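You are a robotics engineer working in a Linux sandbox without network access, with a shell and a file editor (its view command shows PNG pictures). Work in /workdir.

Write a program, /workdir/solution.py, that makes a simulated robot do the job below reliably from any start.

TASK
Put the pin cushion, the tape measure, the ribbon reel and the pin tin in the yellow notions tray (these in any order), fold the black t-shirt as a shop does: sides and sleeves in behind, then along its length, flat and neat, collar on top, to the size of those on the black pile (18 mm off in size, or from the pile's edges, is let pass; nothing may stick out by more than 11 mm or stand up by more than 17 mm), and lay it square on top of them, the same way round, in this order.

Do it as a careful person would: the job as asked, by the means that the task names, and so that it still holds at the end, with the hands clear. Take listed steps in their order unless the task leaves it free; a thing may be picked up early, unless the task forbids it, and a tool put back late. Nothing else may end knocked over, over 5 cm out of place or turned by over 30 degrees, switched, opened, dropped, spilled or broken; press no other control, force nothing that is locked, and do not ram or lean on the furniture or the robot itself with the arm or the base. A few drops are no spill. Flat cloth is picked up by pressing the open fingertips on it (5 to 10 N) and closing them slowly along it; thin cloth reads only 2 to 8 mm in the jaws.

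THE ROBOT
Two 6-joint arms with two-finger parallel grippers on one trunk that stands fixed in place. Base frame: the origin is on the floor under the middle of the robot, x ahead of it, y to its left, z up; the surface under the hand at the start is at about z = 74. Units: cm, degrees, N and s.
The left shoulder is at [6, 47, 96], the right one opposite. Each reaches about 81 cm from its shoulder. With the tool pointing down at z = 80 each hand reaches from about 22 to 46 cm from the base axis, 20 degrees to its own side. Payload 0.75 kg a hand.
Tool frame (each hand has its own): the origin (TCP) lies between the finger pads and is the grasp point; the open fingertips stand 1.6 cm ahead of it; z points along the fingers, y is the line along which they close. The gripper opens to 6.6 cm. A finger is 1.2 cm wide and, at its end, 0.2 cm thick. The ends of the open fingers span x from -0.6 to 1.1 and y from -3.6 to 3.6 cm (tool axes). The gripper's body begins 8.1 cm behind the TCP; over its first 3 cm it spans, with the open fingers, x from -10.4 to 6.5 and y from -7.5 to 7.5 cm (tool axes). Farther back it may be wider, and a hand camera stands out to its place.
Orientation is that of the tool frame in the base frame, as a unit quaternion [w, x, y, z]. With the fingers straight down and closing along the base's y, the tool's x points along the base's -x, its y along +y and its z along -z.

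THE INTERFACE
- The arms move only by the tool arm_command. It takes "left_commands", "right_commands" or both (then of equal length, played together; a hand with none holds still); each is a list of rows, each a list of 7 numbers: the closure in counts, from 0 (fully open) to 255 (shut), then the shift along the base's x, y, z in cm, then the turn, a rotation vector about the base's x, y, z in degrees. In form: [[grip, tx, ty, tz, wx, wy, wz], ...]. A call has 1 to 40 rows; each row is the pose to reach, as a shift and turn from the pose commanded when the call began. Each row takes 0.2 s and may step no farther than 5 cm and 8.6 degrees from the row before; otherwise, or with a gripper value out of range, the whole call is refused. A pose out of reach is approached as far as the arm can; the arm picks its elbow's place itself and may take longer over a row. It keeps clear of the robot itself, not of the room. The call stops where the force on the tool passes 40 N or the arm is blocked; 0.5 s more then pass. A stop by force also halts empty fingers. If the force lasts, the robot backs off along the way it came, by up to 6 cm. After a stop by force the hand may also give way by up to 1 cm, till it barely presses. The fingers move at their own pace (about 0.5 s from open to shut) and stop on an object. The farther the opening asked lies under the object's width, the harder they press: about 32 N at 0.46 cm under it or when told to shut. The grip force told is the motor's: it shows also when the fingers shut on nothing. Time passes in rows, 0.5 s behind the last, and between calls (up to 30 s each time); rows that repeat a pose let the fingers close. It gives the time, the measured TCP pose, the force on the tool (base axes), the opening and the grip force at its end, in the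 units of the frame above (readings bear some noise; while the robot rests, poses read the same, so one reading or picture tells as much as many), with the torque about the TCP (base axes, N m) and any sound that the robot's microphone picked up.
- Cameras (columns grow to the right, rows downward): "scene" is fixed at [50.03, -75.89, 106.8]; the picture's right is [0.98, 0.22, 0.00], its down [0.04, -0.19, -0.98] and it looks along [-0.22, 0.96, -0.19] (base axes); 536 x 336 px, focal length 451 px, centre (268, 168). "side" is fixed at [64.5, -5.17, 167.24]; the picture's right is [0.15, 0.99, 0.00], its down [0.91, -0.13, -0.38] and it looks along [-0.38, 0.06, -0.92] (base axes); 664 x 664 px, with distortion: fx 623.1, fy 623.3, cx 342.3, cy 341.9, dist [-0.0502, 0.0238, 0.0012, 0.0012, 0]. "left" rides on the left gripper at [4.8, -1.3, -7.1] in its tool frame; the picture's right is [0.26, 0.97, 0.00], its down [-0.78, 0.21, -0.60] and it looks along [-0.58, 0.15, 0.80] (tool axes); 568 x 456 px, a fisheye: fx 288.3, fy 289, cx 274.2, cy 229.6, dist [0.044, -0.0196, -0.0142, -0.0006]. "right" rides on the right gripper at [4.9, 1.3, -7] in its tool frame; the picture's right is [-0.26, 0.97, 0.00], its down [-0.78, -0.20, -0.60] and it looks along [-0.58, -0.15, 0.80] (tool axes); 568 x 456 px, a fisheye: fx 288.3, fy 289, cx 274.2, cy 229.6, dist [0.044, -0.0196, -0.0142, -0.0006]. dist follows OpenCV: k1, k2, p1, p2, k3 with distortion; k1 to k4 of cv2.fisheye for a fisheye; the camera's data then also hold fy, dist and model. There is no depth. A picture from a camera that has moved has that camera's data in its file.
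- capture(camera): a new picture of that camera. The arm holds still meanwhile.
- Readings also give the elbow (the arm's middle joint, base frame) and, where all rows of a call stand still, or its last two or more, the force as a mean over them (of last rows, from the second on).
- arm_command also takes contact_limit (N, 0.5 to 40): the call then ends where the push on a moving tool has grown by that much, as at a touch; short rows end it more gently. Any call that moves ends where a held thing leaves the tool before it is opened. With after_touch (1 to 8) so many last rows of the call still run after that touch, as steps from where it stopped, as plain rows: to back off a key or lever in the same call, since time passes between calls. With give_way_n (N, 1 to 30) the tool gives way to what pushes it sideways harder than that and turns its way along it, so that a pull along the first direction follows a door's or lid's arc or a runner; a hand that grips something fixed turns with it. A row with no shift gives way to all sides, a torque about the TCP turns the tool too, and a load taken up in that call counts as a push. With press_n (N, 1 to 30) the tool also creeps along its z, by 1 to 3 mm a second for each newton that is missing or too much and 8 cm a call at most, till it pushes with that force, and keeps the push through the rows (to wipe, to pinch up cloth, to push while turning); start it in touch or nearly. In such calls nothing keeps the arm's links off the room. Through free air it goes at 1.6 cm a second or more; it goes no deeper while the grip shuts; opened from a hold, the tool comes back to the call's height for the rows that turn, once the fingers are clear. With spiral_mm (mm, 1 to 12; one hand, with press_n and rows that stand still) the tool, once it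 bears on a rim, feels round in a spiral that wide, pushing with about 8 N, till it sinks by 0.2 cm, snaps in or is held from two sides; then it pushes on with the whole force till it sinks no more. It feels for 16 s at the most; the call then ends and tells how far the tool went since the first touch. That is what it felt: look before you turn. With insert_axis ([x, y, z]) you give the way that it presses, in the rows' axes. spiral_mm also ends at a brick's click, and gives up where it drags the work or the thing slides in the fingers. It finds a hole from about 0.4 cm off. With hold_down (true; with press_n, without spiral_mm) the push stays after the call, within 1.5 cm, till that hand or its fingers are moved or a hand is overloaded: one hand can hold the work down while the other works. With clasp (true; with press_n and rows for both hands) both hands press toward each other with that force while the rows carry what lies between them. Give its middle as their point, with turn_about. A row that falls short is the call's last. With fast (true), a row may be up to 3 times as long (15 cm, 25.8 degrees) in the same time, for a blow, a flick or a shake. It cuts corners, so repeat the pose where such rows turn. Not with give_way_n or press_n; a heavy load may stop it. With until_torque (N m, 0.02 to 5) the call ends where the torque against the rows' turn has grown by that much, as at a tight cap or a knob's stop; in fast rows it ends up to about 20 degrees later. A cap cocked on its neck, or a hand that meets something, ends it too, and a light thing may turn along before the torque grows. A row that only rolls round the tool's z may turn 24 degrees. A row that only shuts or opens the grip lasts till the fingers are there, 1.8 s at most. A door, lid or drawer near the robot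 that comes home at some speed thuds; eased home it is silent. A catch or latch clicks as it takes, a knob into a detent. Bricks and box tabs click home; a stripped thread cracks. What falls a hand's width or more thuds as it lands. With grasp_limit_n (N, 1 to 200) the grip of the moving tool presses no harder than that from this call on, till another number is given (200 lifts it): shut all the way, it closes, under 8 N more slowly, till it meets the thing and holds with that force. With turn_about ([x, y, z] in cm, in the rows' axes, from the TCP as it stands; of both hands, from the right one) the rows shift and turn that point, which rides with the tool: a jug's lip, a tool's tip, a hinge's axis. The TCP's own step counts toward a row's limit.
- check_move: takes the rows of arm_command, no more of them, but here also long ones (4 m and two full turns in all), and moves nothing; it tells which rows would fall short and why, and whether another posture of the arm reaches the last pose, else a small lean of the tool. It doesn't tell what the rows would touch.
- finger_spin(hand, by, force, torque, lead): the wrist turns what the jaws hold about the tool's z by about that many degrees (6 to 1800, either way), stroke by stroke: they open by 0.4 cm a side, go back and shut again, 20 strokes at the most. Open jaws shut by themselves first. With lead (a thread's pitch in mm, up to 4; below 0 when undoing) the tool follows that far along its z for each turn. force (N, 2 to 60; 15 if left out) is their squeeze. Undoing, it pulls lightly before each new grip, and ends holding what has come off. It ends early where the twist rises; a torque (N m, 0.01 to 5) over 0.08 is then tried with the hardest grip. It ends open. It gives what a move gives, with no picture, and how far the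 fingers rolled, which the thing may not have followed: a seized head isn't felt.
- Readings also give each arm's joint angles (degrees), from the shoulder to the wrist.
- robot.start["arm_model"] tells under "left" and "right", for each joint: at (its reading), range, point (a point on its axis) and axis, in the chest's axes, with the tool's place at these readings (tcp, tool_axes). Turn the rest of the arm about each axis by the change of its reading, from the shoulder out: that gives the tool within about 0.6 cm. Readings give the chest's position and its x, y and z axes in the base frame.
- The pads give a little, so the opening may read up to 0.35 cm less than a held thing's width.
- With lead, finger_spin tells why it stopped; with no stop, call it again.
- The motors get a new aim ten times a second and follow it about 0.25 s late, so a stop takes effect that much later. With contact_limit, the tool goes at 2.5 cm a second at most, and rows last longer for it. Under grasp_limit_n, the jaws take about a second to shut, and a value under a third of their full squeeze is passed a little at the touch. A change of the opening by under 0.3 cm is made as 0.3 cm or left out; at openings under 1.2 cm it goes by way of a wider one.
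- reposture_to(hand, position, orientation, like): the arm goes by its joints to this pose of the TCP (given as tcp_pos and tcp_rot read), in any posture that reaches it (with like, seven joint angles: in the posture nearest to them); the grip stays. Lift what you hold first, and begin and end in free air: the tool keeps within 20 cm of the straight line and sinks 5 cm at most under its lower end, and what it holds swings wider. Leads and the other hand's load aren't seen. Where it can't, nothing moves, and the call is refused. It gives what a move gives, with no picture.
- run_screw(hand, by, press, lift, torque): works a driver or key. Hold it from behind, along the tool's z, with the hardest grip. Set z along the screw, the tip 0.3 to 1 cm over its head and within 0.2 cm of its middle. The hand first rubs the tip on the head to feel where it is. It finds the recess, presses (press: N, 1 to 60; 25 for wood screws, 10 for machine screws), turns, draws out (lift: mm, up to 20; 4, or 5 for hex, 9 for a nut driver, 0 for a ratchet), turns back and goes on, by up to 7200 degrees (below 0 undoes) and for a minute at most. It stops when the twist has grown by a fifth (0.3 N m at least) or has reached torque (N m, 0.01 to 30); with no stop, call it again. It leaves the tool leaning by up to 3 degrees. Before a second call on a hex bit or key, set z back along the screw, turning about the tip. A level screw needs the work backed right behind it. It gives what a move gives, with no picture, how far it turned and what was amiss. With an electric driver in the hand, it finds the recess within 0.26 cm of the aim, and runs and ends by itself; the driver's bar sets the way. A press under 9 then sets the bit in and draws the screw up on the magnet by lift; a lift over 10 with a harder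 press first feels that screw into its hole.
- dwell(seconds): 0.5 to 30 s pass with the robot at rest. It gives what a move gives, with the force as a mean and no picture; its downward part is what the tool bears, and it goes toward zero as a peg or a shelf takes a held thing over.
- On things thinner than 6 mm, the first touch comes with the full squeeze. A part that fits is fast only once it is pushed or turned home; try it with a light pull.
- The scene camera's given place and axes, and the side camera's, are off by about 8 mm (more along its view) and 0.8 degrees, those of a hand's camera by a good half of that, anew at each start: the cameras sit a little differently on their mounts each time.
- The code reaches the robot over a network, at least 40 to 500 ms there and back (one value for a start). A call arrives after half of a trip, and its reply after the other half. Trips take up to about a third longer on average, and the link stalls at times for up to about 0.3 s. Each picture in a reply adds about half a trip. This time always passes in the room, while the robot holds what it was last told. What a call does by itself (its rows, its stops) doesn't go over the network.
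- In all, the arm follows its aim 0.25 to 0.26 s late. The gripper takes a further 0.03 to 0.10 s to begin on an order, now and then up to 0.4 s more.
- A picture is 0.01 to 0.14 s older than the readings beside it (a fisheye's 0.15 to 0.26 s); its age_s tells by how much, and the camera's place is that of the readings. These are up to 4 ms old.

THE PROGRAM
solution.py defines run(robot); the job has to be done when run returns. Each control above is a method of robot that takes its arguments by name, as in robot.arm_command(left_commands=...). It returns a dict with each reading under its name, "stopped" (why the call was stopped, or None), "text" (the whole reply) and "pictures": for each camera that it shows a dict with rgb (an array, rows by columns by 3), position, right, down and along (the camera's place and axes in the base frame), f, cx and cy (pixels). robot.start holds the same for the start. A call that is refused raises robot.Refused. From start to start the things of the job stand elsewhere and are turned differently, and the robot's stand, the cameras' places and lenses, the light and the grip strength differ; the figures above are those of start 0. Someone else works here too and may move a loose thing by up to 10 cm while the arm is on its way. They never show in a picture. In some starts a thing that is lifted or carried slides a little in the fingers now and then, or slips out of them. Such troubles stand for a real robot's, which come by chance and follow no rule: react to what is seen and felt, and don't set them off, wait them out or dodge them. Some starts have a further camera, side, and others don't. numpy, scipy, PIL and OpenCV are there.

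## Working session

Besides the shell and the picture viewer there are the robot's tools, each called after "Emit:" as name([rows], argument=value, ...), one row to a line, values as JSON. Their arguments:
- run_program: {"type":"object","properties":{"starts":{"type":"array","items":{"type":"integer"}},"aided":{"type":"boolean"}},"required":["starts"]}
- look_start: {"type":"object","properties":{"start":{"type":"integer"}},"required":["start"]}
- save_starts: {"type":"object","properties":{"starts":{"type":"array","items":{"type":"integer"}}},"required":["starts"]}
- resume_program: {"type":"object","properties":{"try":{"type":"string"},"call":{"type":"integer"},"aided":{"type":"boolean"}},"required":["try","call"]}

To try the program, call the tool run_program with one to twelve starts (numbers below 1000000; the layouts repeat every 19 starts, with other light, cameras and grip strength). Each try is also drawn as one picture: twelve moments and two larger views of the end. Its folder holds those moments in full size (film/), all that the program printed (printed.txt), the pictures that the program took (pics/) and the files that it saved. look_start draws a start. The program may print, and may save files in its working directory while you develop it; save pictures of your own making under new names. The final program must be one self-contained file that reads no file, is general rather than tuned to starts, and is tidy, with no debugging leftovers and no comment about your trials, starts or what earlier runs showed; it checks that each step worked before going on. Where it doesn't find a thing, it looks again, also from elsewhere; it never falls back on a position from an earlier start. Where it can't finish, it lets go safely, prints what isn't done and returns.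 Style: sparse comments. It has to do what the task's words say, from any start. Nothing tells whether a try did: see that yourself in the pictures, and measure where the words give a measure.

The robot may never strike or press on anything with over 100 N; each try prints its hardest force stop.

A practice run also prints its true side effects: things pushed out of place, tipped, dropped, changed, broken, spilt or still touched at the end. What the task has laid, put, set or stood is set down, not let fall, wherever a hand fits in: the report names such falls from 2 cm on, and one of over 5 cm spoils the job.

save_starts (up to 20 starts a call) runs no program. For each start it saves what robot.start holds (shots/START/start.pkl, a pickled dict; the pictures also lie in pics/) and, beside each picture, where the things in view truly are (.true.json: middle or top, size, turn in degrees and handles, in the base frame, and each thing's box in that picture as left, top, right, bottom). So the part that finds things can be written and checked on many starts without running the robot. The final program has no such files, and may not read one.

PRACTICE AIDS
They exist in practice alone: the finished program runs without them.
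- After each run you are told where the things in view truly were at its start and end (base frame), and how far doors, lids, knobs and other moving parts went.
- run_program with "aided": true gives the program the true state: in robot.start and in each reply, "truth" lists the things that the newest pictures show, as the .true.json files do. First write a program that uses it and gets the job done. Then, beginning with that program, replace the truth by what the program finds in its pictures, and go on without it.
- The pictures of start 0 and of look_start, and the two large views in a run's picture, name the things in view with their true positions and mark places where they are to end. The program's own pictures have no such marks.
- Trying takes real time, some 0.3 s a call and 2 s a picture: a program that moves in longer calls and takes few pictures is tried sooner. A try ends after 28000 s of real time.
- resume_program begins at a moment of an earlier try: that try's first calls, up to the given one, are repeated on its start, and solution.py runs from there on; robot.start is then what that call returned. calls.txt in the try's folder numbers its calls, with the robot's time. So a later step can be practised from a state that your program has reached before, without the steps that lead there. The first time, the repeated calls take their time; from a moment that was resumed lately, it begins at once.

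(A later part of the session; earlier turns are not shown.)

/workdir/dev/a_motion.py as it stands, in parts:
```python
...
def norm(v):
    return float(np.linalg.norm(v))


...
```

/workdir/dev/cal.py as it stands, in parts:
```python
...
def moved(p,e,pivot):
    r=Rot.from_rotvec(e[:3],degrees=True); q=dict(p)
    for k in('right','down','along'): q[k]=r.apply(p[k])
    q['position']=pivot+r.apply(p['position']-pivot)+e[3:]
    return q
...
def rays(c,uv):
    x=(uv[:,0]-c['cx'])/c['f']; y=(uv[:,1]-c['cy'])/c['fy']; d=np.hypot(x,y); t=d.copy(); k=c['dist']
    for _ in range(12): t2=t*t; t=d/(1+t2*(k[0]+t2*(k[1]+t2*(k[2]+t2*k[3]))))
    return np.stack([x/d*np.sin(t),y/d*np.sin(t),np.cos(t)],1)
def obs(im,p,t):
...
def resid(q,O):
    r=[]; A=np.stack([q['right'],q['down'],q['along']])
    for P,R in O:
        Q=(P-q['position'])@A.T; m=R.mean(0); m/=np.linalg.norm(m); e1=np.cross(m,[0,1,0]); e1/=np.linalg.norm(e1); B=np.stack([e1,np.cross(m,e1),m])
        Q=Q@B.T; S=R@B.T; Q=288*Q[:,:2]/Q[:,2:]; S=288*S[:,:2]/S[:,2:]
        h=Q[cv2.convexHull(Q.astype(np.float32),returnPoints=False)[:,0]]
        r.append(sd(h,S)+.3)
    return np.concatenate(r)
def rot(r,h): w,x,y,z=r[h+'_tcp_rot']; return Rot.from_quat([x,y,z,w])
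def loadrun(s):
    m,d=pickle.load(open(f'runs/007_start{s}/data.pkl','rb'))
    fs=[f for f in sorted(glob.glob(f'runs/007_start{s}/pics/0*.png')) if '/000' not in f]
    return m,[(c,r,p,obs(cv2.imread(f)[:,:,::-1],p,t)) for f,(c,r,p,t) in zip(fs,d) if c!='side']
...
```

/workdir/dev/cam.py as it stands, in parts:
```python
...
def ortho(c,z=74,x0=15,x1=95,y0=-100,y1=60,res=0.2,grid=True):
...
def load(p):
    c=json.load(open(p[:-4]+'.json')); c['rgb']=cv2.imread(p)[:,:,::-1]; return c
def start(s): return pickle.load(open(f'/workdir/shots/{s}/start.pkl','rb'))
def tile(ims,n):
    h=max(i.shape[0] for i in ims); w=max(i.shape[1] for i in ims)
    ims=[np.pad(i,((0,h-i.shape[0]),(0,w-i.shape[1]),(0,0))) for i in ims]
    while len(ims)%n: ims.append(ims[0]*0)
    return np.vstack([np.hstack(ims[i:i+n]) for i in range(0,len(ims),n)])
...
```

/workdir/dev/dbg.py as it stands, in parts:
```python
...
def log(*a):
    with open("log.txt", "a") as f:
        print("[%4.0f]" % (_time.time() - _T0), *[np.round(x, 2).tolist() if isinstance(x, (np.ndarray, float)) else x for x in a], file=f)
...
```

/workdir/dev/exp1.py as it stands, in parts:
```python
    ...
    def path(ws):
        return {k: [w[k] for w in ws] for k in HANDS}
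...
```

```bash
cd /workdir; cat > dev/cal2.py <<'E'
from cal import *
def chain(m,q):
    R=np.eye(3); t=np.zeros(3); ax=[];pt=[]
    for i in range(7):
        a=np.array(m['axis'][i]); p=np.array(m['point'][i])
        if i==2: continue
        a=a/np.linalg.norm(a)
        ax.append(R@a); pt.append(R@p+t+[0,0,96])
        r=Rot.from_rotvec(a*(q[i]-m['at'][i]),degrees=True).as_matrix()
        t=t+R@(p-r@p); R=R@r
    return np.array(ax),np.array(pt)
def corrected(p,ax,pt,tcp,R,e,mode):
    com=tcp-R.apply([0,0,10])
    tau=np.array([a@np.cross(com-q,[0,0,-1.]) for a,q in zip(ax,pt)])
    dq=e[:6]+(e[12:18]*tau/np.array([30,40,30,10,10,10]) if mode>0 else 0)+(e[18:24]*np.tanh(tau/.5) if mode>1 else 0)
    q=moved(p,np.r_[R.apply(e[6:9]),R.apply(e[9:12])],p['position'])
    for a,c,d in list(zip(ax,pt,dq))[::-1]: q=moved(q,np.r_[a*d,0,0,0],c)
    return q
for s in (0,3,8,12):
    m,D=loadrun(s)
    for h in('left','right'):
        E=[(p,*chain(m[h],r[h+'_joint angles']),np.array(r[h+'_tcp_pos']),rot(r,h),O) for c,r,p,O in D if c==h and O]
        for mode in(0,1):
            sig=np.r_[.5,.5,1,3,3,3,[.5]*3,[.4]*3,[1]*12]
            F=lambda e:np.r_[np.concatenate([resid(corrected(*x[:5],e,mode),x[5]) for x in E]),3*e/sig]
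            f=least_squares(F,np.zeros(24),loss='soft_l1',max_nfev=25)
            print(s,h,mode,'med %.2f (%.2f)'%(np.median(np.abs(f.fun[:-24])),np.median(np.abs(F(np.zeros(24))[:-24]))),np.round(f.x[:6],1),np.round(f.x[6:12],1),np.round(f.x[12:12+6*mode],1))
E
cd /workdir; PYTHONPATH=dev timeout 550 python dev/cal2.py
```

```text
Traceback (most recent call last):
  File "/workdir/dev/cal2.py", line 1, in <module>
    from cal import *
  File "/workdir/dev/cal.py", line 3, in <module>
    from cam import *
  File "/workdir/dev/cam.py", line 1, in <module>
    import numpy as np, cv2, json, pickle, glob
ModuleNotFoundError: No module named 'cv2'
```

```bash
cd /workdir; timeout 550 python dev/cal2.py
```

```text
0 left 0 med 0.97 (5.08) [-0.6 -0.3  0.1  0.4  1.2  1. ] [ 0.   0.  -0.  -0.1  0.1  0.2] []
0 left 1 med 0.95 (5.08) [-0.5 -0.8  0.3  0.4  1.2  1.1] [ 0.1 -0.1 -0.  -0.   0.1  0.6] [ 0.   0.  -0.   0.1  0.6 -0. ]
0 right 0 med 1.03 (2.81) [-0.2  0.6 -0.2 -0.5  1.  -3. ] [-0.4  0.2 -0.  -0.8  0.1 -1.1] []
0 right 1 med 1.03 (2.81) [-0.1  0.1  0.2 -0.5  0.8 -3. ] [-0.3  0.5 -0.1 -1.   0.1 -1.3] [-0.   0.3  0.   0.2 -0.8  0. ]
3 left 0 med 1.14 (7.02) [-0.3 -0.4  0.6  2.5 -1.5  1.6] [-0.5 -0.3 -0.  -0.4 -0.3  0.6] []
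3 left 1 med 1.06 (7.02) [-0.4 -0.4  0.5  2.6 -1.6  1.5] [-0.5 -0.  -0.  -0.5 -0.3  0.2] [-0.   0.3  0.1  0.8 -0.9  0. ]
3 right 0 med 1.47 (5.33) [-0.2  0.4  0.4 -0.9  0.7 -0.8] [ 0.1  0.7 -0.  -0.1 -0.3 -1.3] []
3 right 1 med 1.42 (5.33) [-0.2  0.   0.4 -1.   0.3 -0.8] [ 0.1  0.9 -0.  -0.2 -0.2 -1.8] [-0.   0.5  0.3 -1.1 -0.4 -0. ]
8 left 0 med 1.14 (7.98) [-0.6  0.  -0.1  3.  -0.6 -2.4] [ 0.1 -1.   0.   0.7  0.2 -0.2] []
8 left 1 med 0.95 (7.98) [-0.7  0.1 -0.   3.1 -1.1 -2.7] [ 0.1 -0.7  0.   0.6  0.2 -1.2] [ 0.   0.5  0.2  0.3 -1.2 -0. ]
8 right 0 med 1.67 (8.79) [-0.1  0.2 -3.9 -3.   3.7 -1.6] [-0.1  0.1 -0.1  1.6  0.6  0.5] []
8 right 1 med 1.54 (8.79) [-0.   0.1 -4.8 -3.4  2.  -1.3] [ 0.4  1.2 -0.   1.2  0.9 -1.7] [ 0.   1.   1.9 -6.  -2.   0. ]
12 left 0 med 1.12 (6.22) [-0.3  0.1 -0.1 -0.3  1.4 -0.2] [ 0.6  0.4 -0.  -0.2  0.9  0.1] []
12 left 1 med 1.09 (6.22) [-0.4 -0.8 -0.2 -0.2  1.4 -0.2] [ 0.5  0.2 -0.  -0.1  0.9  0.7] [ 0.   0.   0.4  0.9  1.  -0. ]
12 right 0 med 1.39 (6.73) [-0.3  0.4 -0.3  2.1 -1.  -0. ] [ 0.4 -0.  -0.   0.6  0.5 -1.1] []
12 right 1 med 1.39 (6.73) [-0.3 -0.1  0.2  2.1 -1.2  0. ] [ 0.4  0.1 -0.   0.5  0.5 -1.5] [-0.   0.4 -0.1  0.1 -1.  -0. ]
```

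```bash
cd /workdir; python -c "
import sys
sys.path.insert(0,'dev')
from cam import *
ims=[]
for f in ['runs/007_start0/pics/003_left.png','runs/007_start0/pics/018_left.png','runs/007_start0/pics/033_right.png','runs/007_start0/pics/053_side.png','runs/007_start8/pics/003_left.png','runs/007_start8/pics/018_left.png','runs/007_start8/pics/033_right.png','runs/007_start8/pics/053_side.png']:
    c=load(f); o=ortho(c,74,20,90,-35,45,.2,False)
    g=np.log(cv2.cvtColor(o,cv2.COLOR_BGR2GRAY).astype(np.float32)+10)
    d=cv2.GaussianBlur(g,(0,0),1.5)-cv2.GaussianBlur(g,(0,0),7)
    ims.append(cv2.cvtColor(np.clip(128+d*5000,0,255).astype(np.uint8),cv2.COLOR_GRAY2BGR))
cv2.imwrite('tmp/a.png',tile(ims,4))
"
```

```text
Traceback (most recent call last):
  File "<string>", line 7, in <module>
    c=load(f); o=ortho(c,74,20,90,-35,45,.2,False)
  File "/workdir/dev/cam.py", line 30, in load
    c=json.load(open(p[:-4]+'.json')); c['rgb']=cv2.imread(p)[:,:,::-1]; return c
                ~~~~^^^^^^^^^^^^^^^^
FileNotFoundError: [Errno 2] No such file or directory: 'runs/007_start8/pics/018_left.json'
```

View /workdir/tmp/a.png

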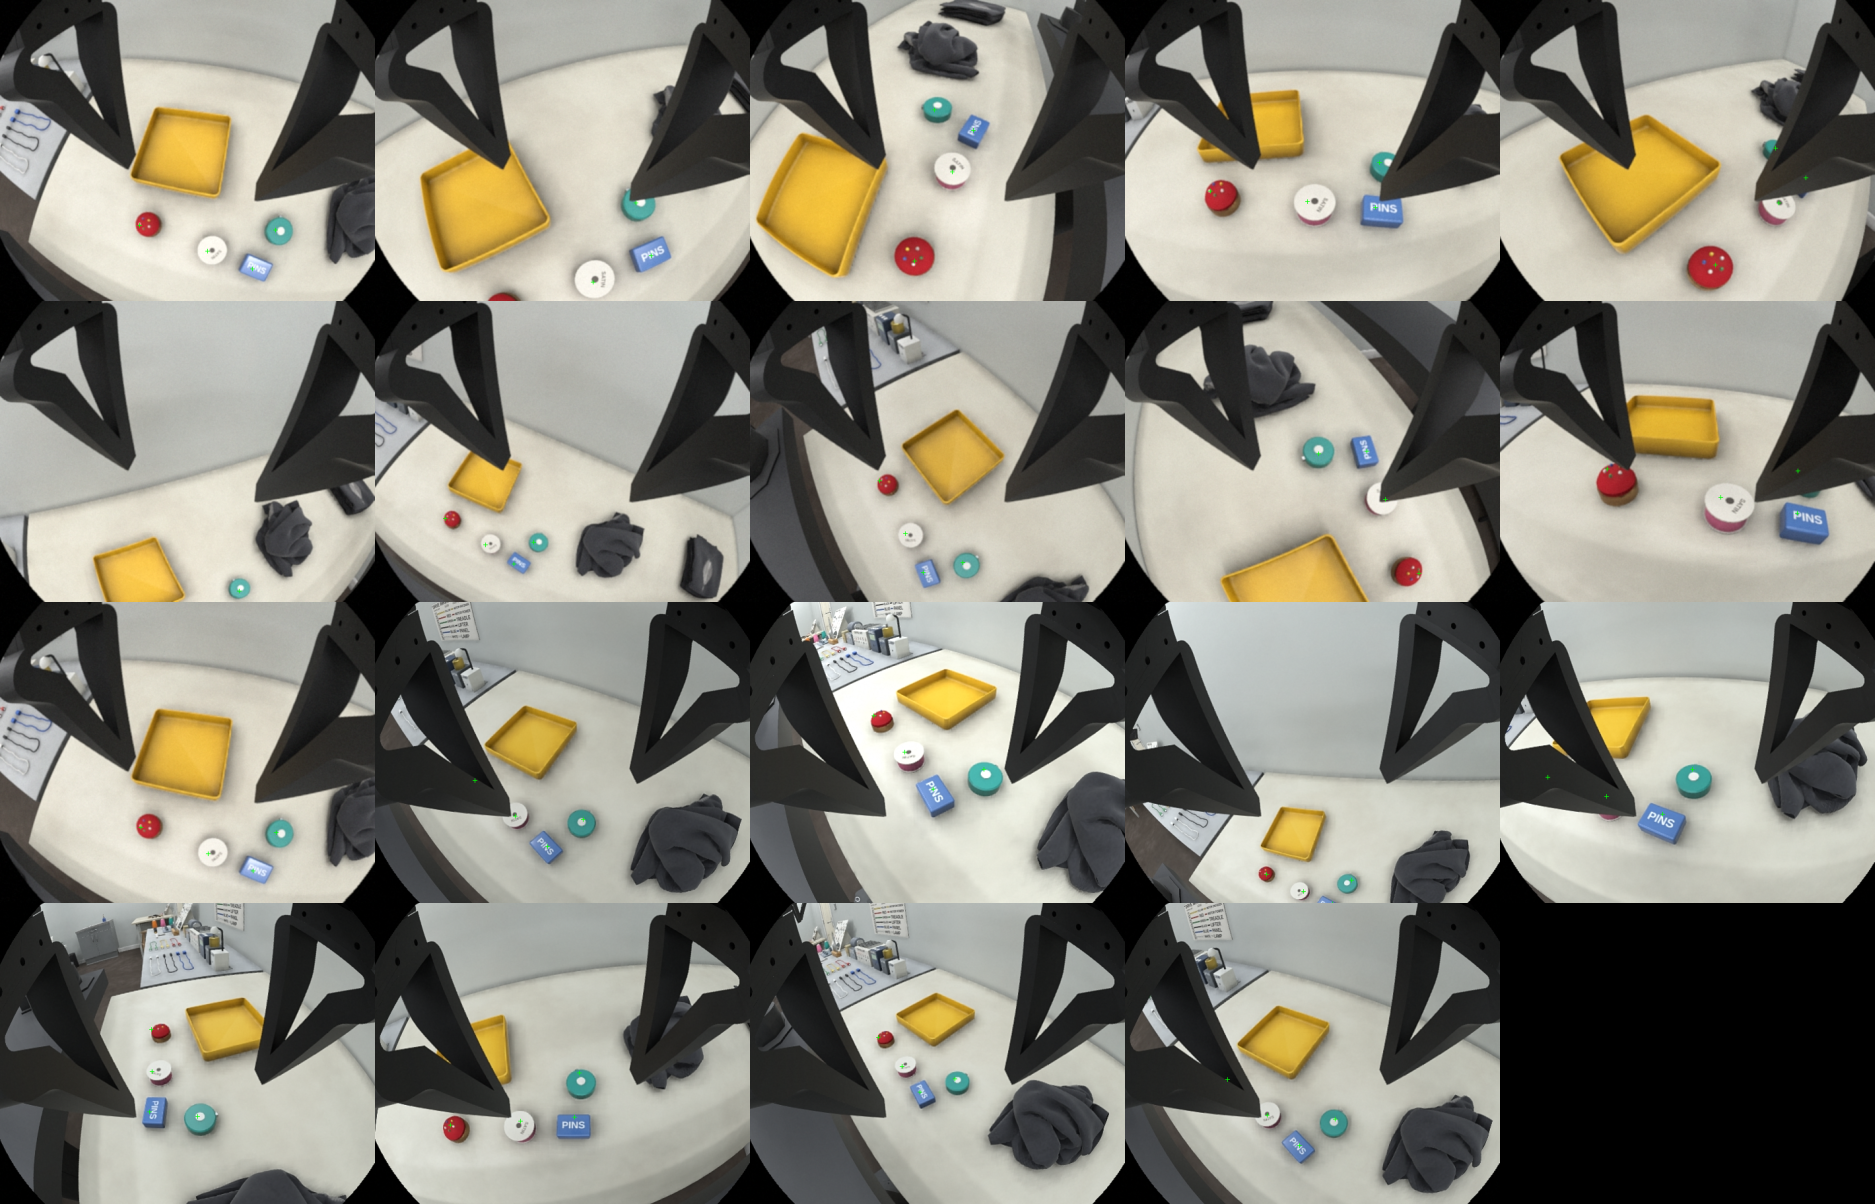

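```bash
cd /workdir; python -c "
import sys
sys.path.insert(0,'dev')
from cam import *
ims=[]
for s in (0,8):
  fs=[f for f in sorted(glob.glob(f'runs/007_start{s}/pics/0*.png')) if '/000' not in f]
  for f in [fs[0],fs[6],fs[11],fs[-1]]:
    c=load(f); o=ortho(c,74,20,90,-35,45,.25,False)
    g=np.log(cv2.cvtColor(o,cv2.COLOR_BGR2GRAY).astype(np.float32)+10)
    d=cv2.GaussianBlur(g,(0,0),1.5)-cv2.GaussianBlur(g,(0,0),7)
    ims.append(cv2.cvtColor(np.clip(128+d*5000,0,255).astype(np.uint8),cv2.COLOR_GRAY2BGR))
cv2.imwrite('tmp/a.png',tile(ims,4))
" && echo ok
```

```text
ok
```

View /workdir/tmp/a.png

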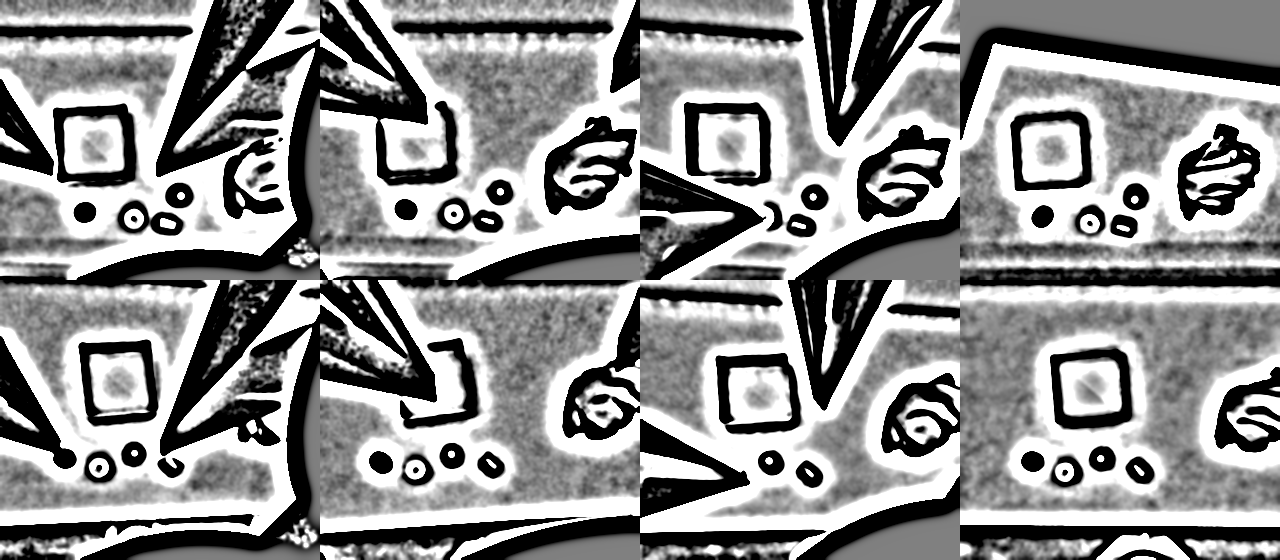

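```bash
cd /workdir; cat > dev/tex.py <<'E'
import sys
sys.path.insert(0,'dev')
from cam import *
def grain(c,res=.3):
    o=ortho(c,74,20,90,-45,45,res,False).astype(np.float32)
    g=np.log(o.mean(2)+5); sat=(o.max(2)-o.min(2))/(o.max(2)+5)
    ref=np.percentile(g[(sat<.2)&(g>3)],70)
    s=cv2.GaussianBlur(g,(0,0),1); gr=np.hypot(cv2.Sobel(s,-1,1,0),cv2.Sobel(s,-1,0,1))/8
    ok=(np.abs(g-ref)<.35)&(sat<.25)&(gr<.006)
    ok=cv2.erode(ok.astype(np.uint8),np.ones((5,5))).astype(np.float32)
    b=lambda a,s:cv2.GaussianBlur(a*ok,(0,0),s)/(cv2.GaussianBlur(ok,(0,0),s)+1e-6)
    d=b(g,1)-b(g,3.5); d=d-b(d,3.5)
    return np.clip(d,-.006,.006)*ok,ok
if __name__=='__main__':
  ims=[]
  for s in (0,8):
    fs=[f for f in sorted(glob.glob(f'runs/007_start{s}/pics/0*.png')) if '/000' not in f]
    G=[grain(load(f)) for f in [fs[0],fs[1],fs[6],fs[11],fs[-1]]]
    ims+=[cv2.cvtColor(np.clip(128+d*25000,0,255).astype(np.uint8),cv2.COLOR_GRAY2BGR) for d,_ in G]
    for d,ok in G[1:]:
        out=[]
        for y in range(20,190,20):
            for x in range(20,250,20):
                if G[0][1][y:y+26,x:x+26].mean()>.9 and ok[y:y+26,x:x+26].mean()>.9:
                    m=cv2.matchTemplate(d[y-12:y+38,x-12:x+38],G[0][0][y:y+26,x:x+26],cv2.TM_CCORR_NORMED)
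                    _,v,_,l=cv2.minMaxLoc(m); out.append('%d,%d:%.1f'%(l[0]-12,l[1]-12,v))
        print(out[:14])
  cv2.imwrite('tmp/a.png',tile(ims,5))
E
python dev/tex.py
```

```text
['1,-1:0.3']
[]
[]
[]
['7,6:0.3']
[]
[]
['12,5:0.3']
```

View /workdir/tmp/a.png

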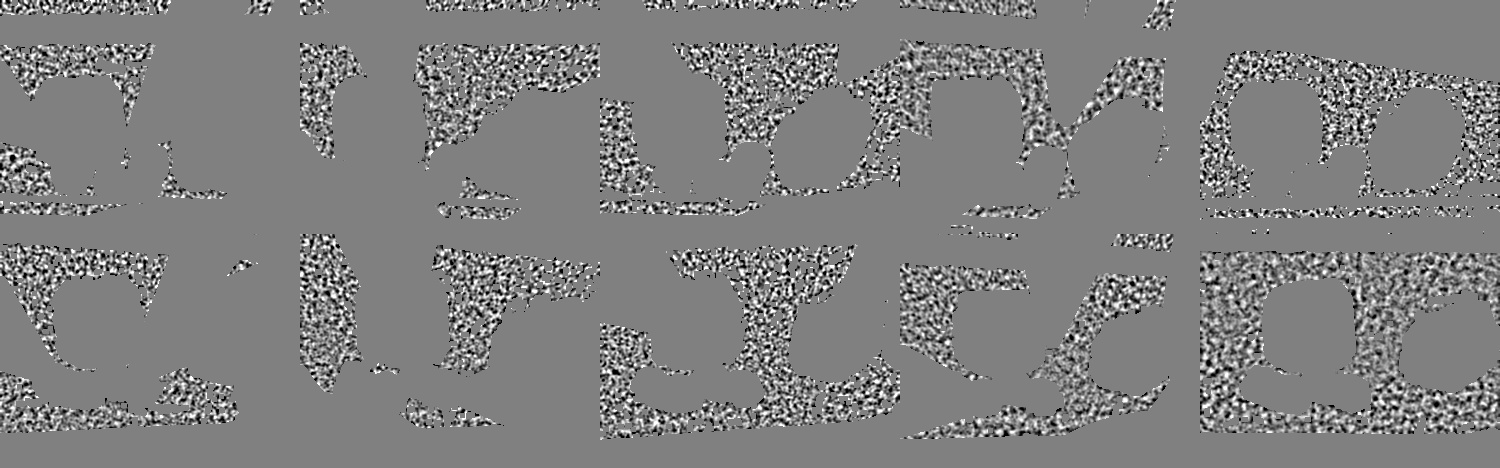

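```bash
cd /workdir; cat > dev/cal3.py <<'E'
from cal import *
import time
def fingermask(ims):
    d=np.max([cv2.GaussianBlur(i.max(2),(0,0),1.5) for i in ims],0)<90
    return (cv2.dilate(d.astype(np.uint8),np.ones((13,13)))==0).astype(np.uint8)
def chain(m,q):
    R=np.eye(3); t=np.zeros(3); ax=[];pt=[]
    for i in range(7):
        a=np.array(m['axis'][i]); p=np.array(m['point'][i])
        if i==2: continue
        a=a/np.linalg.norm(a)
        ax.append(R@a); pt.append(R@p+t+[0,0,96])
        r=Rot.from_rotvec(a*(q[i]-m['at'][i]),degrees=True).as_matrix()
        t=t+R@(p-r@p); R=R@r
    return np.array(ax),np.array(pt)
for s in (0,3,8,12):
    m,d=pickle.load(open(f'runs/007_start{s}/data.pkl','rb'))
    fs=[f for f in sorted(glob.glob(f'runs/007_start{s}/pics/0*.png')) if '/000' not in f]
    ims=[cv2.imread(f)[:,:,::-1] for f in fs]
    t0=time.time()
    mask={h:fingermask([i for i,x in zip(ims,d) if x[0]==h]) for h in('left','right')}
    sift=cv2.SIFT_create(contrastThreshold=.02)
    V=[]
    for im,(c,r,p,t) in zip(ims,d):
        if c=='side': continue
        g=cv2.cvtColor(np.ascontiguousarray(im),cv2.COLOR_RGB2GRAY)
        k,de=sift.detectAndCompute(g,mask[c])
        de=np.sqrt(de/de.sum(1,keepdims=True))
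        R=rays(p,np.array([x.pt for x in k])+.5)@np.stack([p['right'],p['down'],p['along']])
        V.append((c,r,p,R,de,obs(im,p,t)))
    I=[];A=[];B=[]
    for i in range(len(V)):
        for j in range(i):
            S=V[i][4]@V[j][4].T; o=np.argsort(-S,1)[:,:2]; n=np.arange(len(S))
            d1=np.sqrt(2-2*np.minimum(S[n,o[:,0]],1)); d2=np.sqrt(2-2*np.minimum(S[n,o[:,1]],1))
            k=(d1<.75*d2)&(S.argmax(0)[o[:,0]]==n)
            if np.linalg.norm(V[i][2]['position']-V[j][2]['position'])<4: continue
            I+=[(i,j)]*k.sum(); A+=list(V[i][3][k]); B+=list(V[j][3][o[k,0]])
    I=np.array(I);A=np.array(A);B=np.array(B)
    # linear model
    JW=np.zeros((len(V),3,24)); JP=JW.copy(); C=np.array([v[2]['position'] for v in V])
    for i,(c,r,p,*_) in enumerate(V):
        ax,pt=chain(m[c],r[c+'_joint angles']); o=12*(c=='right'); R=rot(r,c).as_matrix()
        JW[i,:,o:o+6]=np.radians(ax.T); JP[i,:,o:o+6]=np.radians(np.cross(ax,C[i]-pt).T); JW[i,:,o+6:o+9]=np.radians(R); JP[i,:,o+9:o+12]=R
    def epi(e):
        Q=Rot.from_rotvec(JW@e).as_matrix(); c=C+JP@e
        a=np.einsum('nij,nj->ni',Q[I[:,0]],A); b=np.einsum('nij,nj->ni',Q[I[:,1]],B); t=c[I[:,0]]-c[I[:,1]]
        na=np.cross(t,a); nb=np.cross(t,b)
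        return 288*(na*b).sum(1)/np.sqrt((na*na).sum(1)+(nb*nb).sum(1))
    sig=np.tile(np.r_[.5,.5,.5,2,2,2,[.4]*3,[.3]*3],2)
    e=np.zeros(24); k=np.abs(epi(e))<30; I,A,B=I[k],A[k],B[k]
    for sc in(8,4,2,1,.7):
        e=least_squares(lambda e:np.r_[np.arcsinh(epi(e)/sc)/(1+(epi(e)/sc)**2)**.25*0+np.sign(epi(e))*np.sqrt(np.log1p((epi(e)/sc)**2)),e/sig],e,max_nfev=8).x
    r=epi(e); inl=np.abs(r)<1.5
    hands=np.array([v[0]=='right' for v in V]).astype(int)[I].sum(1)
    print(s,'kp',int(np.mean([len(v[3]) for v in V])),'matches',len(r),'inl',np.bincount(hands[inl]),'med %.2f'%np.median(np.abs(r[inl])),'t %.1f'%(time.time()-t0))
    for h in (0,1):
        res=np.concatenate([resid(moved(v[2],np.r_[np.degrees(JW[i]@e),JP[i]@e],C[i]),v[5]) for i,v in enumerate(V) if v[5] and (v[0]=='right')==h])
        print('  ',np.round(e[12*h:12*h+6],1),np.round(e[12*h+6:12*h+12],1),'truth med %.2f'%np.median(np.abs(res)))
E
python dev/cal3.py
```

```text
0 kp 331 matches 2262 inl [499 493 605] med 0.21 t 3.5
   [-0.3 -0.3  0.1  0.3  1.5  1.3] [-0.   0.1 -0.  -0.1 -0.   0.3] truth med 1.68
   [ 0.2  0.  -0.5 -0.6  1.6 -2.8] [-0.5  0.1 -0.2 -0.8 -0.  -0.2] truth med 1.53
3 kp 338 matches 2281 inl [370 484 717] med 0.23 t 3.5
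   [-0.   0.  -0.2  2.6 -1.5  1. ] [ 0.   0.2 -0.  -0.8  0.   0.6] truth med 2.97
   [-0.4 -0.   0.  -1.   1.7 -0.1] [ 0.6  0.   0.   0.1 -0.1 -0.2] truth med 2.67
8 kp 345 matches 2089 inl [301 253 426] med 0.59 t 3.9
   [-1.2  0.2  0.3  2.9 -1.5 -2.6] [ 0.4 -0.6  0.   0.5  0.4 -0.2] truth med 2.67
   [-0.9  0.3 -2.8 -3.1  2.  -2.1] [-0.7  0.9 -0.   1.2  0.1  0.4] truth med 2.91
12 kp 337 matches 2082 inl [372 438 674] med 0.30 t 3.8
   [-0.8  0.3 -0.4 -0.3  2.  -0. ] [ 0.2  0.2 -0.1 -0.1  0.6  0.2] truth med 2.70
   [-0.1  0.4 -1.3  2.  -0.6 -0.4] [ 0.2  0.  -0.1  0.4  0.4 -0. ] truth med 2.46
```

```bash
cd /workdir; cat > dev/cal4.py <<'E'
from cal import *
import time,os
exec(open('dev/cal3.py').read().split('for s in (0,3,8,12)')[0])
src=open('dev/cal3.py').read().split('for s in (0,3,8,12):\n')[1].split('    # linear model')[0]
import textwrap
for s in (0,3,8,12):
    if not os.path.exists(f'tmp/m{s}.pkl'):
        exec(textwrap.dedent(src)); pickle.dump((m,V,I,A,B),open(f'tmp/m{s}.pkl','wb'))
    m,V,I,A,B=pickle.load(open(f'tmp/m{s}.pkl','rb'))
    C=np.array([v[2]['position'] for v in V])
    for mode in (0,1,2,3):
      N=30
      JW=np.zeros((len(V),3,2*N)); JP=JW.copy(); last={}
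      for i,(c,r,p,*_) in enumerate(V):
        q=np.array(r[c+'_joint angles'])
        ax,pt=chain(m[c],q); o=N*(c=='right'); R=rot(r,c).as_matrix()
        tcp=np.array(r[c+'_tcp_pos']); com=tcp-R@[0,0,12]
        tau=np.cross(com-pt,[0,0,-1.]); tau=(tau*ax).sum(1)
        dq=(q-last.get(c,np.array(m[c]['at'])))[[0,1,3,4,5,6]]; last[c]=q
        w=np.radians(ax.T); v=np.radians(np.cross(ax,C[i]-pt).T)
        JW[i,:,o:o+6]=w; JP[i,:,o:o+6]=v; JW[i,:,o+6:o+9]=np.radians(R); JP[i,:,o+9:o+12]=R
        for k,f in enumerate([tau/[30,40,30,8,8,8],np.tanh(tau/.7),np.tanh(dq/2)]):
            if k<mode: JW[i,:,o+12+6*k:o+18+6*k]=w*f; JP[i,:,o+12+6*k:o+18+6*k]=v*f
      def epi(e):
        Q=Rot.from_rotvec(JW@e).as_matrix(); c=C+JP@e
        a=np.einsum('nij,nj->ni',Q[I[:,0]],A); b=np.einsum('nij,nj->ni',Q[I[:,1]],B); t=c[I[:,0]]-c[I[:,1]]
        na=np.cross(t,a); nb=np.cross(t,b)
        return 288*(na*b).sum(1)/np.sqrt((na*na).sum(1)+(nb*nb).sum(1))
      sig=np.tile(np.r_[.5,.5,.5,2,2,2,[.4]*3,[.3]*3,[.5]*18],2)
      e=np.zeros(2*N); k=np.abs(epi(e))<30; I,A,B=I[k],A[k],B[k]
      for sc in(8,4,2,1,.7):
        e=least_squares(lambda e:np.r_[np.sign(r:=epi(e))*np.sqrt(np.log1p((r/sc)**2)),e/sig],e,max_nfev=6).x
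      r=epi(e); inl=np.abs(r)<1.5
      print(s,mode,'inl',inl.sum(),'med %.2f'%np.median(np.abs(r[inl])))
      if mode in(3,) or (s==8):
       for h in (0,1):
        res=np.concatenate([resid(moved(v[2],np.r_[np.degrees(JW[i]@e),JP[i]@e],C[i]),v[5]) for i,v in enumerate(V) if v[5] and (v[0]=='right')==h])
        print('  ',' | '.join(' '.join('%.1f'%x for x in e[N*h+6*k:N*h+6*k+6]) for k in range(2+mode)),'truth %.2f'%np.median(np.abs(res)))
E
python dev/cal4.py
```

```text
0 0 inl 1597 med 0.21
0 1 inl 1601 med 0.20
0 2 inl 1602 med 0.20
0 3 inl 1606 med 0.20
   -0.2 -0.0 -0.2 0.2 1.5 1.2 | 0.1 0.0 -0.0 -0.1 0.1 0.6 | -0.0 -0.3 0.0 0.1 0.3 -0.0 | -0.0 -0.0 -0.2 -0.2 0.0 -0.0 | -0.0 -0.0 -0.0 -0.1 -0.0 -0.0 truth 1.45
   -0.1 -0.1 -0.0 -0.6 1.7 -3.1 | -0.6 0.3 -0.2 -0.9 -0.1 -0.6 | -0.0 0.2 -0.1 0.0 -0.3 0.0 | -0.0 -0.1 -0.0 -0.0 -0.4 0.0 | 0.0 -0.0 0.1 -0.0 0.1 0.0 truth 1.25
3 0 inl 1571 med 0.23
3 1 inl 1577 med 0.23
3 2 inl 1578 med 0.23
3 3 inl 1574 med 0.20
   0.0 -0.1 -0.1 2.6 -1.5 1.0 | 0.1 0.2 0.0 -0.7 0.0 0.5 | -0.0 0.2 -0.1 -0.4 0.1 0.0 | -0.0 -0.1 -0.1 -0.0 -0.0 0.0 | -0.0 -0.0 -0.0 -0.1 0.0 0.0 truth 3.43
   -0.3 -0.2 0.0 -1.0 1.9 0.1 | 0.6 0.0 0.0 0.1 -0.1 -0.2 | 0.0 0.1 0.1 0.1 0.1 0.0 | 0.0 -0.2 0.0 0.1 -0.3 0.0 | -0.0 -0.0 -0.1 0.1 -0.1 -0.0 truth 2.92
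8 0 inl 976 med 0.59
   -1.1 0.2 0.3 2.9 -1.6 -2.6 | 0.4 -0.6 0.0 0.5 0.4 -0.3 truth 2.59
   -0.8 0.3 -2.8 -3.1 2.1 -2.0 | -0.6 0.8 -0.0 1.3 0.1 0.5 truth 2.86
8 1 inl 977 med 0.53
   -0.8 0.9 -0.1 3.0 -1.4 -2.6 | 0.4 -0.5 0.1 0.6 0.4 -0.3 | 0.0 -0.3 0.3 1.0 -0.3 -0.0 truth 1.71
   -0.8 -1.8 -1.8 -2.8 2.3 -1.5 | 0.0 0.3 -0.1 1.4 0.6 1.2 | -0.0 1.2 -0.5 -1.0 0.8 0.0 truth 3.10
8 2 inl 1018 med 0.54
   -1.0 0.2 0.0 3.0 -1.1 -2.7 | 0.4 -0.4 0.1 0.6 0.3 -0.1 | 0.0 -0.1 0.1 -0.6 -0.6 -0.0 | 0.0 0.2 0.0 0.4 0.1 -0.1 truth 2.03
   -0.4 -0.8 -0.9 -3.2 2.2 -1.3 | -0.0 0.5 -0.1 1.4 0.5 0.9 | -0.0 1.0 0.3 0.0 1.9 0.0 | 0.0 -0.8 -0.9 -0.5 -1.3 0.2 truth 2.74
8 3 inl 1422 med 0.39
   -1.0 0.1 -0.0 2.9 -0.7 -2.8 | 0.3 -0.3 0.0 0.4 0.3 -0.2 | -0.0 -0.5 -0.4 -0.2 -0.6 -0.0 | -0.0 0.1 -0.0 0.1 0.1 -0.1 | -0.1 0.1 -0.0 -0.1 -0.2 -0.4 truth 3.06
   -0.2 0.1 -0.8 -3.6 3.2 -1.1 | 0.3 0.3 -0.0 1.2 0.5 1.3 | 0.0 -1.0 -0.7 0.2 0.7 0.0 | 0.0 0.1 -0.8 -0.3 -0.5 0.1 | -0.3 0.2 -0.4 -0.4 -0.5 -0.7 truth 3.34
12 0 inl 1484 med 0.30
12 1 inl 1486 med 0.28
12 2 inl 1489 med 0.27
12 3 inl 1499 med 0.23
   -1.0 0.3 -0.1 -0.3 1.9 -0.4 | -0.0 0.6 -0.1 -0.2 0.6 0.2 | -0.0 -0.5 -0.3 -0.3 0.3 -0.0 | 0.0 0.3 -0.1 -0.2 -0.1 -0.1 | -0.0 0.1 0.0 -0.3 -0.1 -0.1 truth 2.58
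   -0.4 0.0 -0.2 2.1 -0.4 -0.5 | 0.1 0.0 -0.1 0.3 0.4 -0.2 | -0.0 0.2 -0.7 0.1 0.3 -0.0 | 0.0 0.0 -0.2 0.1 -0.4 -0.1 | 0.0 -0.0 -0.1 -0.0 -0.1 0.0 truth 2.19
```

```bash
cd /workdir; cat > dev/cal5.py <<'E'
from cal import *
exec(open('dev/cal3.py').read().split('for s in (0,3,8,12)')[0])
for s in (0,3,12):
    m,V,I,A,B=pickle.load(open(f'tmp/m{s}.pkl','rb'))
    _,d=pickle.load(open(f'runs/007_start{s}/data.pkl','rb'))
    fs=[f for f in sorted(glob.glob(f'runs/007_start{s}/pics/0*.png')) if '/000' not in f]
    C=np.array([v[2]['position'] for v in V])
    print(s,d[0][1]['chest position'],d[0][1]['chest axes'],m['left']['point'][1],m['right']['point'][1])
    for mode,big in ((0,.5),(0,.1),(2,.3)):
      N=30
      JW=np.zeros((len(V),3,2*N)); JP=JW.copy(); last={}
      for i,(c,r,p,*_) in enumerate(V):
        q=np.array(r[c+'_joint angles'])
        ax,pt=chain(m[c],q); o=N*(c=='right'); R=rot(r,c).as_matrix()
        tcp=np.array(r[c+'_tcp_pos']); com=tcp-R@[0,0,12]
        tau=np.cross(com-pt,[0,0,-1.]); tau=(tau*ax).sum(1)
        w=np.radians(ax.T); v=np.radians(np.cross(ax,C[i]-pt).T)
        JW[i,:,o:o+6]=w; JP[i,:,o:o+6]=v; JW[i,:,o+6:o+9]=np.radians(R); JP[i,:,o+9:o+12]=R
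        for k,f in enumerate([tau/[30,40,30,8,8,8],np.tanh(tau/.7)]):
            if k<mode: JW[i,:,o+12+6*k:o+18+6*k]=w*f; JP[i,:,o+12+6*k:o+18+6*k]=v*f
      def epi(e):
        Q=Rot.from_rotvec(JW@e).as_matrix(); c=C+JP@e
        a=np.einsum('nij,nj->ni',Q[I[:,0]],A); b=np.einsum('nij,nj->ni',Q[I[:,1]],B); t=c[I[:,0]]-c[I[:,1]]
        na=np.cross(t,a); nb=np.cross(t,b)
        return 288*(na*b).sum(1)/np.sqrt((na*na).sum(1)+(nb*nb).sum(1))
      sig=np.tile(np.r_[big,big,big,2,2,2,[.4]*3,[.3]*3,[.2]*18],2)
      e=np.zeros(2*N); k=np.abs(epi(e))<30; I,A,B=I[k],A[k],B[k]
      for sc in(8,4,2,1,.7):
        e=least_squares(lambda e:np.r_[np.sign(r:=epi(e))*np.sqrt(np.log1p((r/sc)**2))*.5,e/sig],e,max_nfev=6).x
      print(' mode',mode,big,'med %.2f'%np.median(np.abs(epi(e))),np.round(e[[0,1,2,N,N+1,N+2]],1))
      for name,sign in(('tape measure',1),('ribbon reel',-1)):
        x=[x for x in d[0][3] if x['name']==name][0]; P=np.array(x['centre'][:2]+[x['foot_top_z'][1]]); P0=P.copy()
        if sign>0: P[:2]-=.2*np.array([np.cos(np.radians(x['yaw'])),np.sin(np.radians(x['yaw']))])
        L=[]
        for i,v in enumerate(V):
            q=moved(v[2],np.r_[np.degrees(JW[i]@e),JP[i]@e],C[i]); q['rgb']=cv2.imread(fs[i])[:,:,::-1]
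            o=ortho(q,P[2],P[0]-2,P[0]+2,P[1]-2,P[1]+2,.05,False)[:,:,2].astype(np.float32)
            if np.percentile(o,3)<25: continue
            f=sign*(cv2.GaussianBlur(o,(0,0),7)-cv2.GaussianBlur(o,(0,0),14)); f=f[12:-12,12:-12]; iy,ix=np.unravel_index(f.argmax(),f.shape)
            if f.max()<15 or min(ix,iy)==0 or max(ix,iy)>=len(f)-1: continue
            L.append((q['position'],P+[2-(iy+12)*.05,2-(ix+12)*.05,0],v[0]=='right'))
        c=np.array([l[0] for l in L]); p=np.array([l[1] for l in L]); h=np.array([l[2] for l in L])
        u=(p-c)/np.linalg.norm(p-c,axis=1)[:,None]; M=np.eye(3)-u[:,:,None]*u[:,None]
        X=np.linalg.solve(M.sum(0),(M@c[:,:,None]).sum(0))[:,0]
        print('   ',name[:4],len(L),'tri',np.round(X-P,2),'L',np.round((p-P)[~h,:2].mean(0),2),np.round((p-P)[~h,:2].std(0),2),'R',np.round((p-P)[h,:2].mean(0),2),np.round((p-P)[h,:2].std(0),2))
E
python dev/cal5.py
```

```text
0 [-0.02, 0.01, 96.0] [[1.0, 0.0, 0.0], [0.0, 1.0, 0.0], [0.0, 0.0, 1.0]] [6.0, 47.0, 0.0] [6.0, -47.0, 0.0]
 mode 0 0.5 med 0.37 [-0.3 -0.2  0.   0.2 -0.  -0.4]
    tape 17 tri [-0.34 -0.03  0.08] L [-0.34 -0.05] [0.09 0.04] R [-0.28 -0.01] [0.04 0.02]
    ribb 15 tri [-0.45  0.06  0.14] L [-0.41  0.02] [0.05 0.03] R [-0.48  0.18] [0.21 0.46]
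 mode 0 0.1 med 0.41 [-0.1 -0.  -0.   0.2 -0.  -0.1]
    tape 17 tri [-0.37 -0.15 -0.07] L [-0.41 -0.1 ] [0.08 0.06] R [-0.37 -0.18] [0.02 0.04]
    ribb 14 tri [-0.47 -0.04  0.01] L [-0.44 -0.08] [0.05 0.05] R [-0.54  0.01] [0.23 0.5 ]
 mode 2 0.3 med 0.37 [-0.2 -0.1 -0.   0.2 -0.1 -0.1]
    tape 17 tri [-0.34 -0.13  0.14] L [-0.32 -0.17] [0.11 0.02] R [-0.26 -0.11] [0.06 0.03]
    ribb 15 tri [-0.43 -0.03  0.2 ] L [-0.38 -0.08] [0.07 0.03] R [-0.44  0.13] [0.23 0.43]
3 [0.01, 0.02, 96.01] [[1.0, 0.0, 0.0], [0.0, 1.0, 0.0], [0.0, 0.0, 1.0]] [6.0, 47.0, 0.0] [6.0, -47.0, 0.0]
 mode 0 0.5 med 0.46 [-0.   0.  -0.2 -0.4 -0.1  0.1]
    tape 18 tri [ 0.18 -0.64  0.06] L [ 0.2  -0.66] [0.05 0.06] R [ 0.23 -0.61] [0.02 0.04]
    ribb 13 tri [ 0.38 -0.5   0.11] L [ 0.36 -0.45] [0.03 0.04] R [ 0.44 -0.38] [0.08 0.07]
 mode 0 0.1 med 0.47 [ 0.  -0.  -0.1 -0.2 -0.   0. ]
    tape 18 tri [ 0.08 -0.58  0.03] L [ 0.08 -0.59] [0.05 0.06] R [ 0.11 -0.56] [0.04 0.04]
    ribb 13 tri [ 0.29 -0.44  0.08] L [ 0.28 -0.41] [0.04 0.04] R [ 0.34 -0.35] [0.08 0.04]
 mode 2 0.3 med 0.45 [-0.  -0.  -0.1 -0.3 -0.1  0. ]
    tape 18 tri [ 0.09 -0.55  0.19] L [ 0.17 -0.61] [0.1  0.08] R [ 0.22 -0.44] [0.05 0.06]
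    ribb 13 tri [ 0.28 -0.42  0.27] L [ 0.28 -0.31] [0.11 0.06] R [ 0.4  -0.13] [0.11 0.1 ]
12 [-0.01, -0.0, 96.01] [[1.0, 0.0, 0.0], [0.0, 1.0, 0.0], [0.0, 0.0, 1.0]] [6.0, 47.0, 0.0] [6.0, -47.0, 0.0]
 mode 0 0.5 med 0.51 [-0.8  0.2 -0.3 -0.1  0.2 -1. ]
    tape 17 tri [0.02 0.41 0.07] L [0.   0.38] [0.08 0.11] R [0.04 0.42] [0.05 0.05]
    ribb 17 tri [-0.15  0.46  0.05] L [-0.16  0.47] [0.05 0.07] R [-0.14  0.48] [0.03 0.06]
 mode 0 0.1 med 0.61 [-0.2  0.  -0.1  0.  -0.1 -0.1]
    tape 17 tri [-0.28  0.15 -0.15] L [-0.28  0.2 ] [0.09 0.09] R [-0.28  0.05] [0.05 0.16]
    ribb 17 tri [-0.42  0.23 -0.16] L [-0.42  0.23] [0.05 0.07] R [-0.46  0.06] [0.07 0.18]
 mode 2 0.3 med 0.49 [-0.7  0.  -0.1 -0.  -0.1 -0.3]
    tape 17 tri [-0.07  0.36  0.07] L [-0.09  0.33] [0.07 0.1 ] R [-0.04  0.37] [0.05 0.05]
    ribb 17 tri [-0.23  0.43  0.01] L [-0.24  0.44] [0.06 0.06] R [-0.23  0.41] [0.02 0.06]
```

```bash
cd /workdir
python -c "
import sys
sys.path.insert(0,'dev')
from cam import *
ims=[]
for s in range(19):
    st=start(s); o=ortho(st['pictures']['side'],74,15,95,-85,65,.4,False)
    T=json.load(open(glob.glob(f'shots/{s}/pics/*side.true.json')[0]))
    T=T['things'] if isinstance(T,dict) and 'things' in T else T
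    allT={}
    for f in glob.glob(f'shots/{s}/pics/*.true.json'):
        t=json.load(open(f)); t=t['things'] if isinstance(t,dict) else t
        for x in t: allT[x['name'],tuple(x.get('centre',[0]))]=x
    px=lambda p:(int((65-p[1])/.4),int((95-p[0])/.4))
    for x in allT.values():
        if x['name']=='folded black t-shirt' and x['centre'][2]>79:
            a=np.radians(x['yaw']); R=np.array([[np.cos(a),np.sin(a)],[-np.sin(a),np.cos(a)]])
            q=np.array([[1,1],[1,-1],[-1,-1],[-1,1]])*np.array(x['size'][:2])/2@R+x['centre'][:2]
            cv2.polylines(o,[np.array([px(p) for p in q])],True,(255,0,255))
    for sy in(47,-47): cv2.circle(o,px((6,sy)),int(71/.4),(0,160,0))
    sh=np.array([[72,5],[68,14],[55,21.6],[51,15.5],[27,15]]); sh=np.vstack([sh,(sh*[1,-1])[::-1]])
    cv2.polylines(o,[np.array([px(p) for p in sh])],True,(0,0,255))
    cv2.putText(o,str(s),(2,14),0,.5,(0,255,255),2)
    ims.append(o)
cv2.imwrite('tmp/a.png',tile(ims,4))
" && echo ok
```

```text
ok
```

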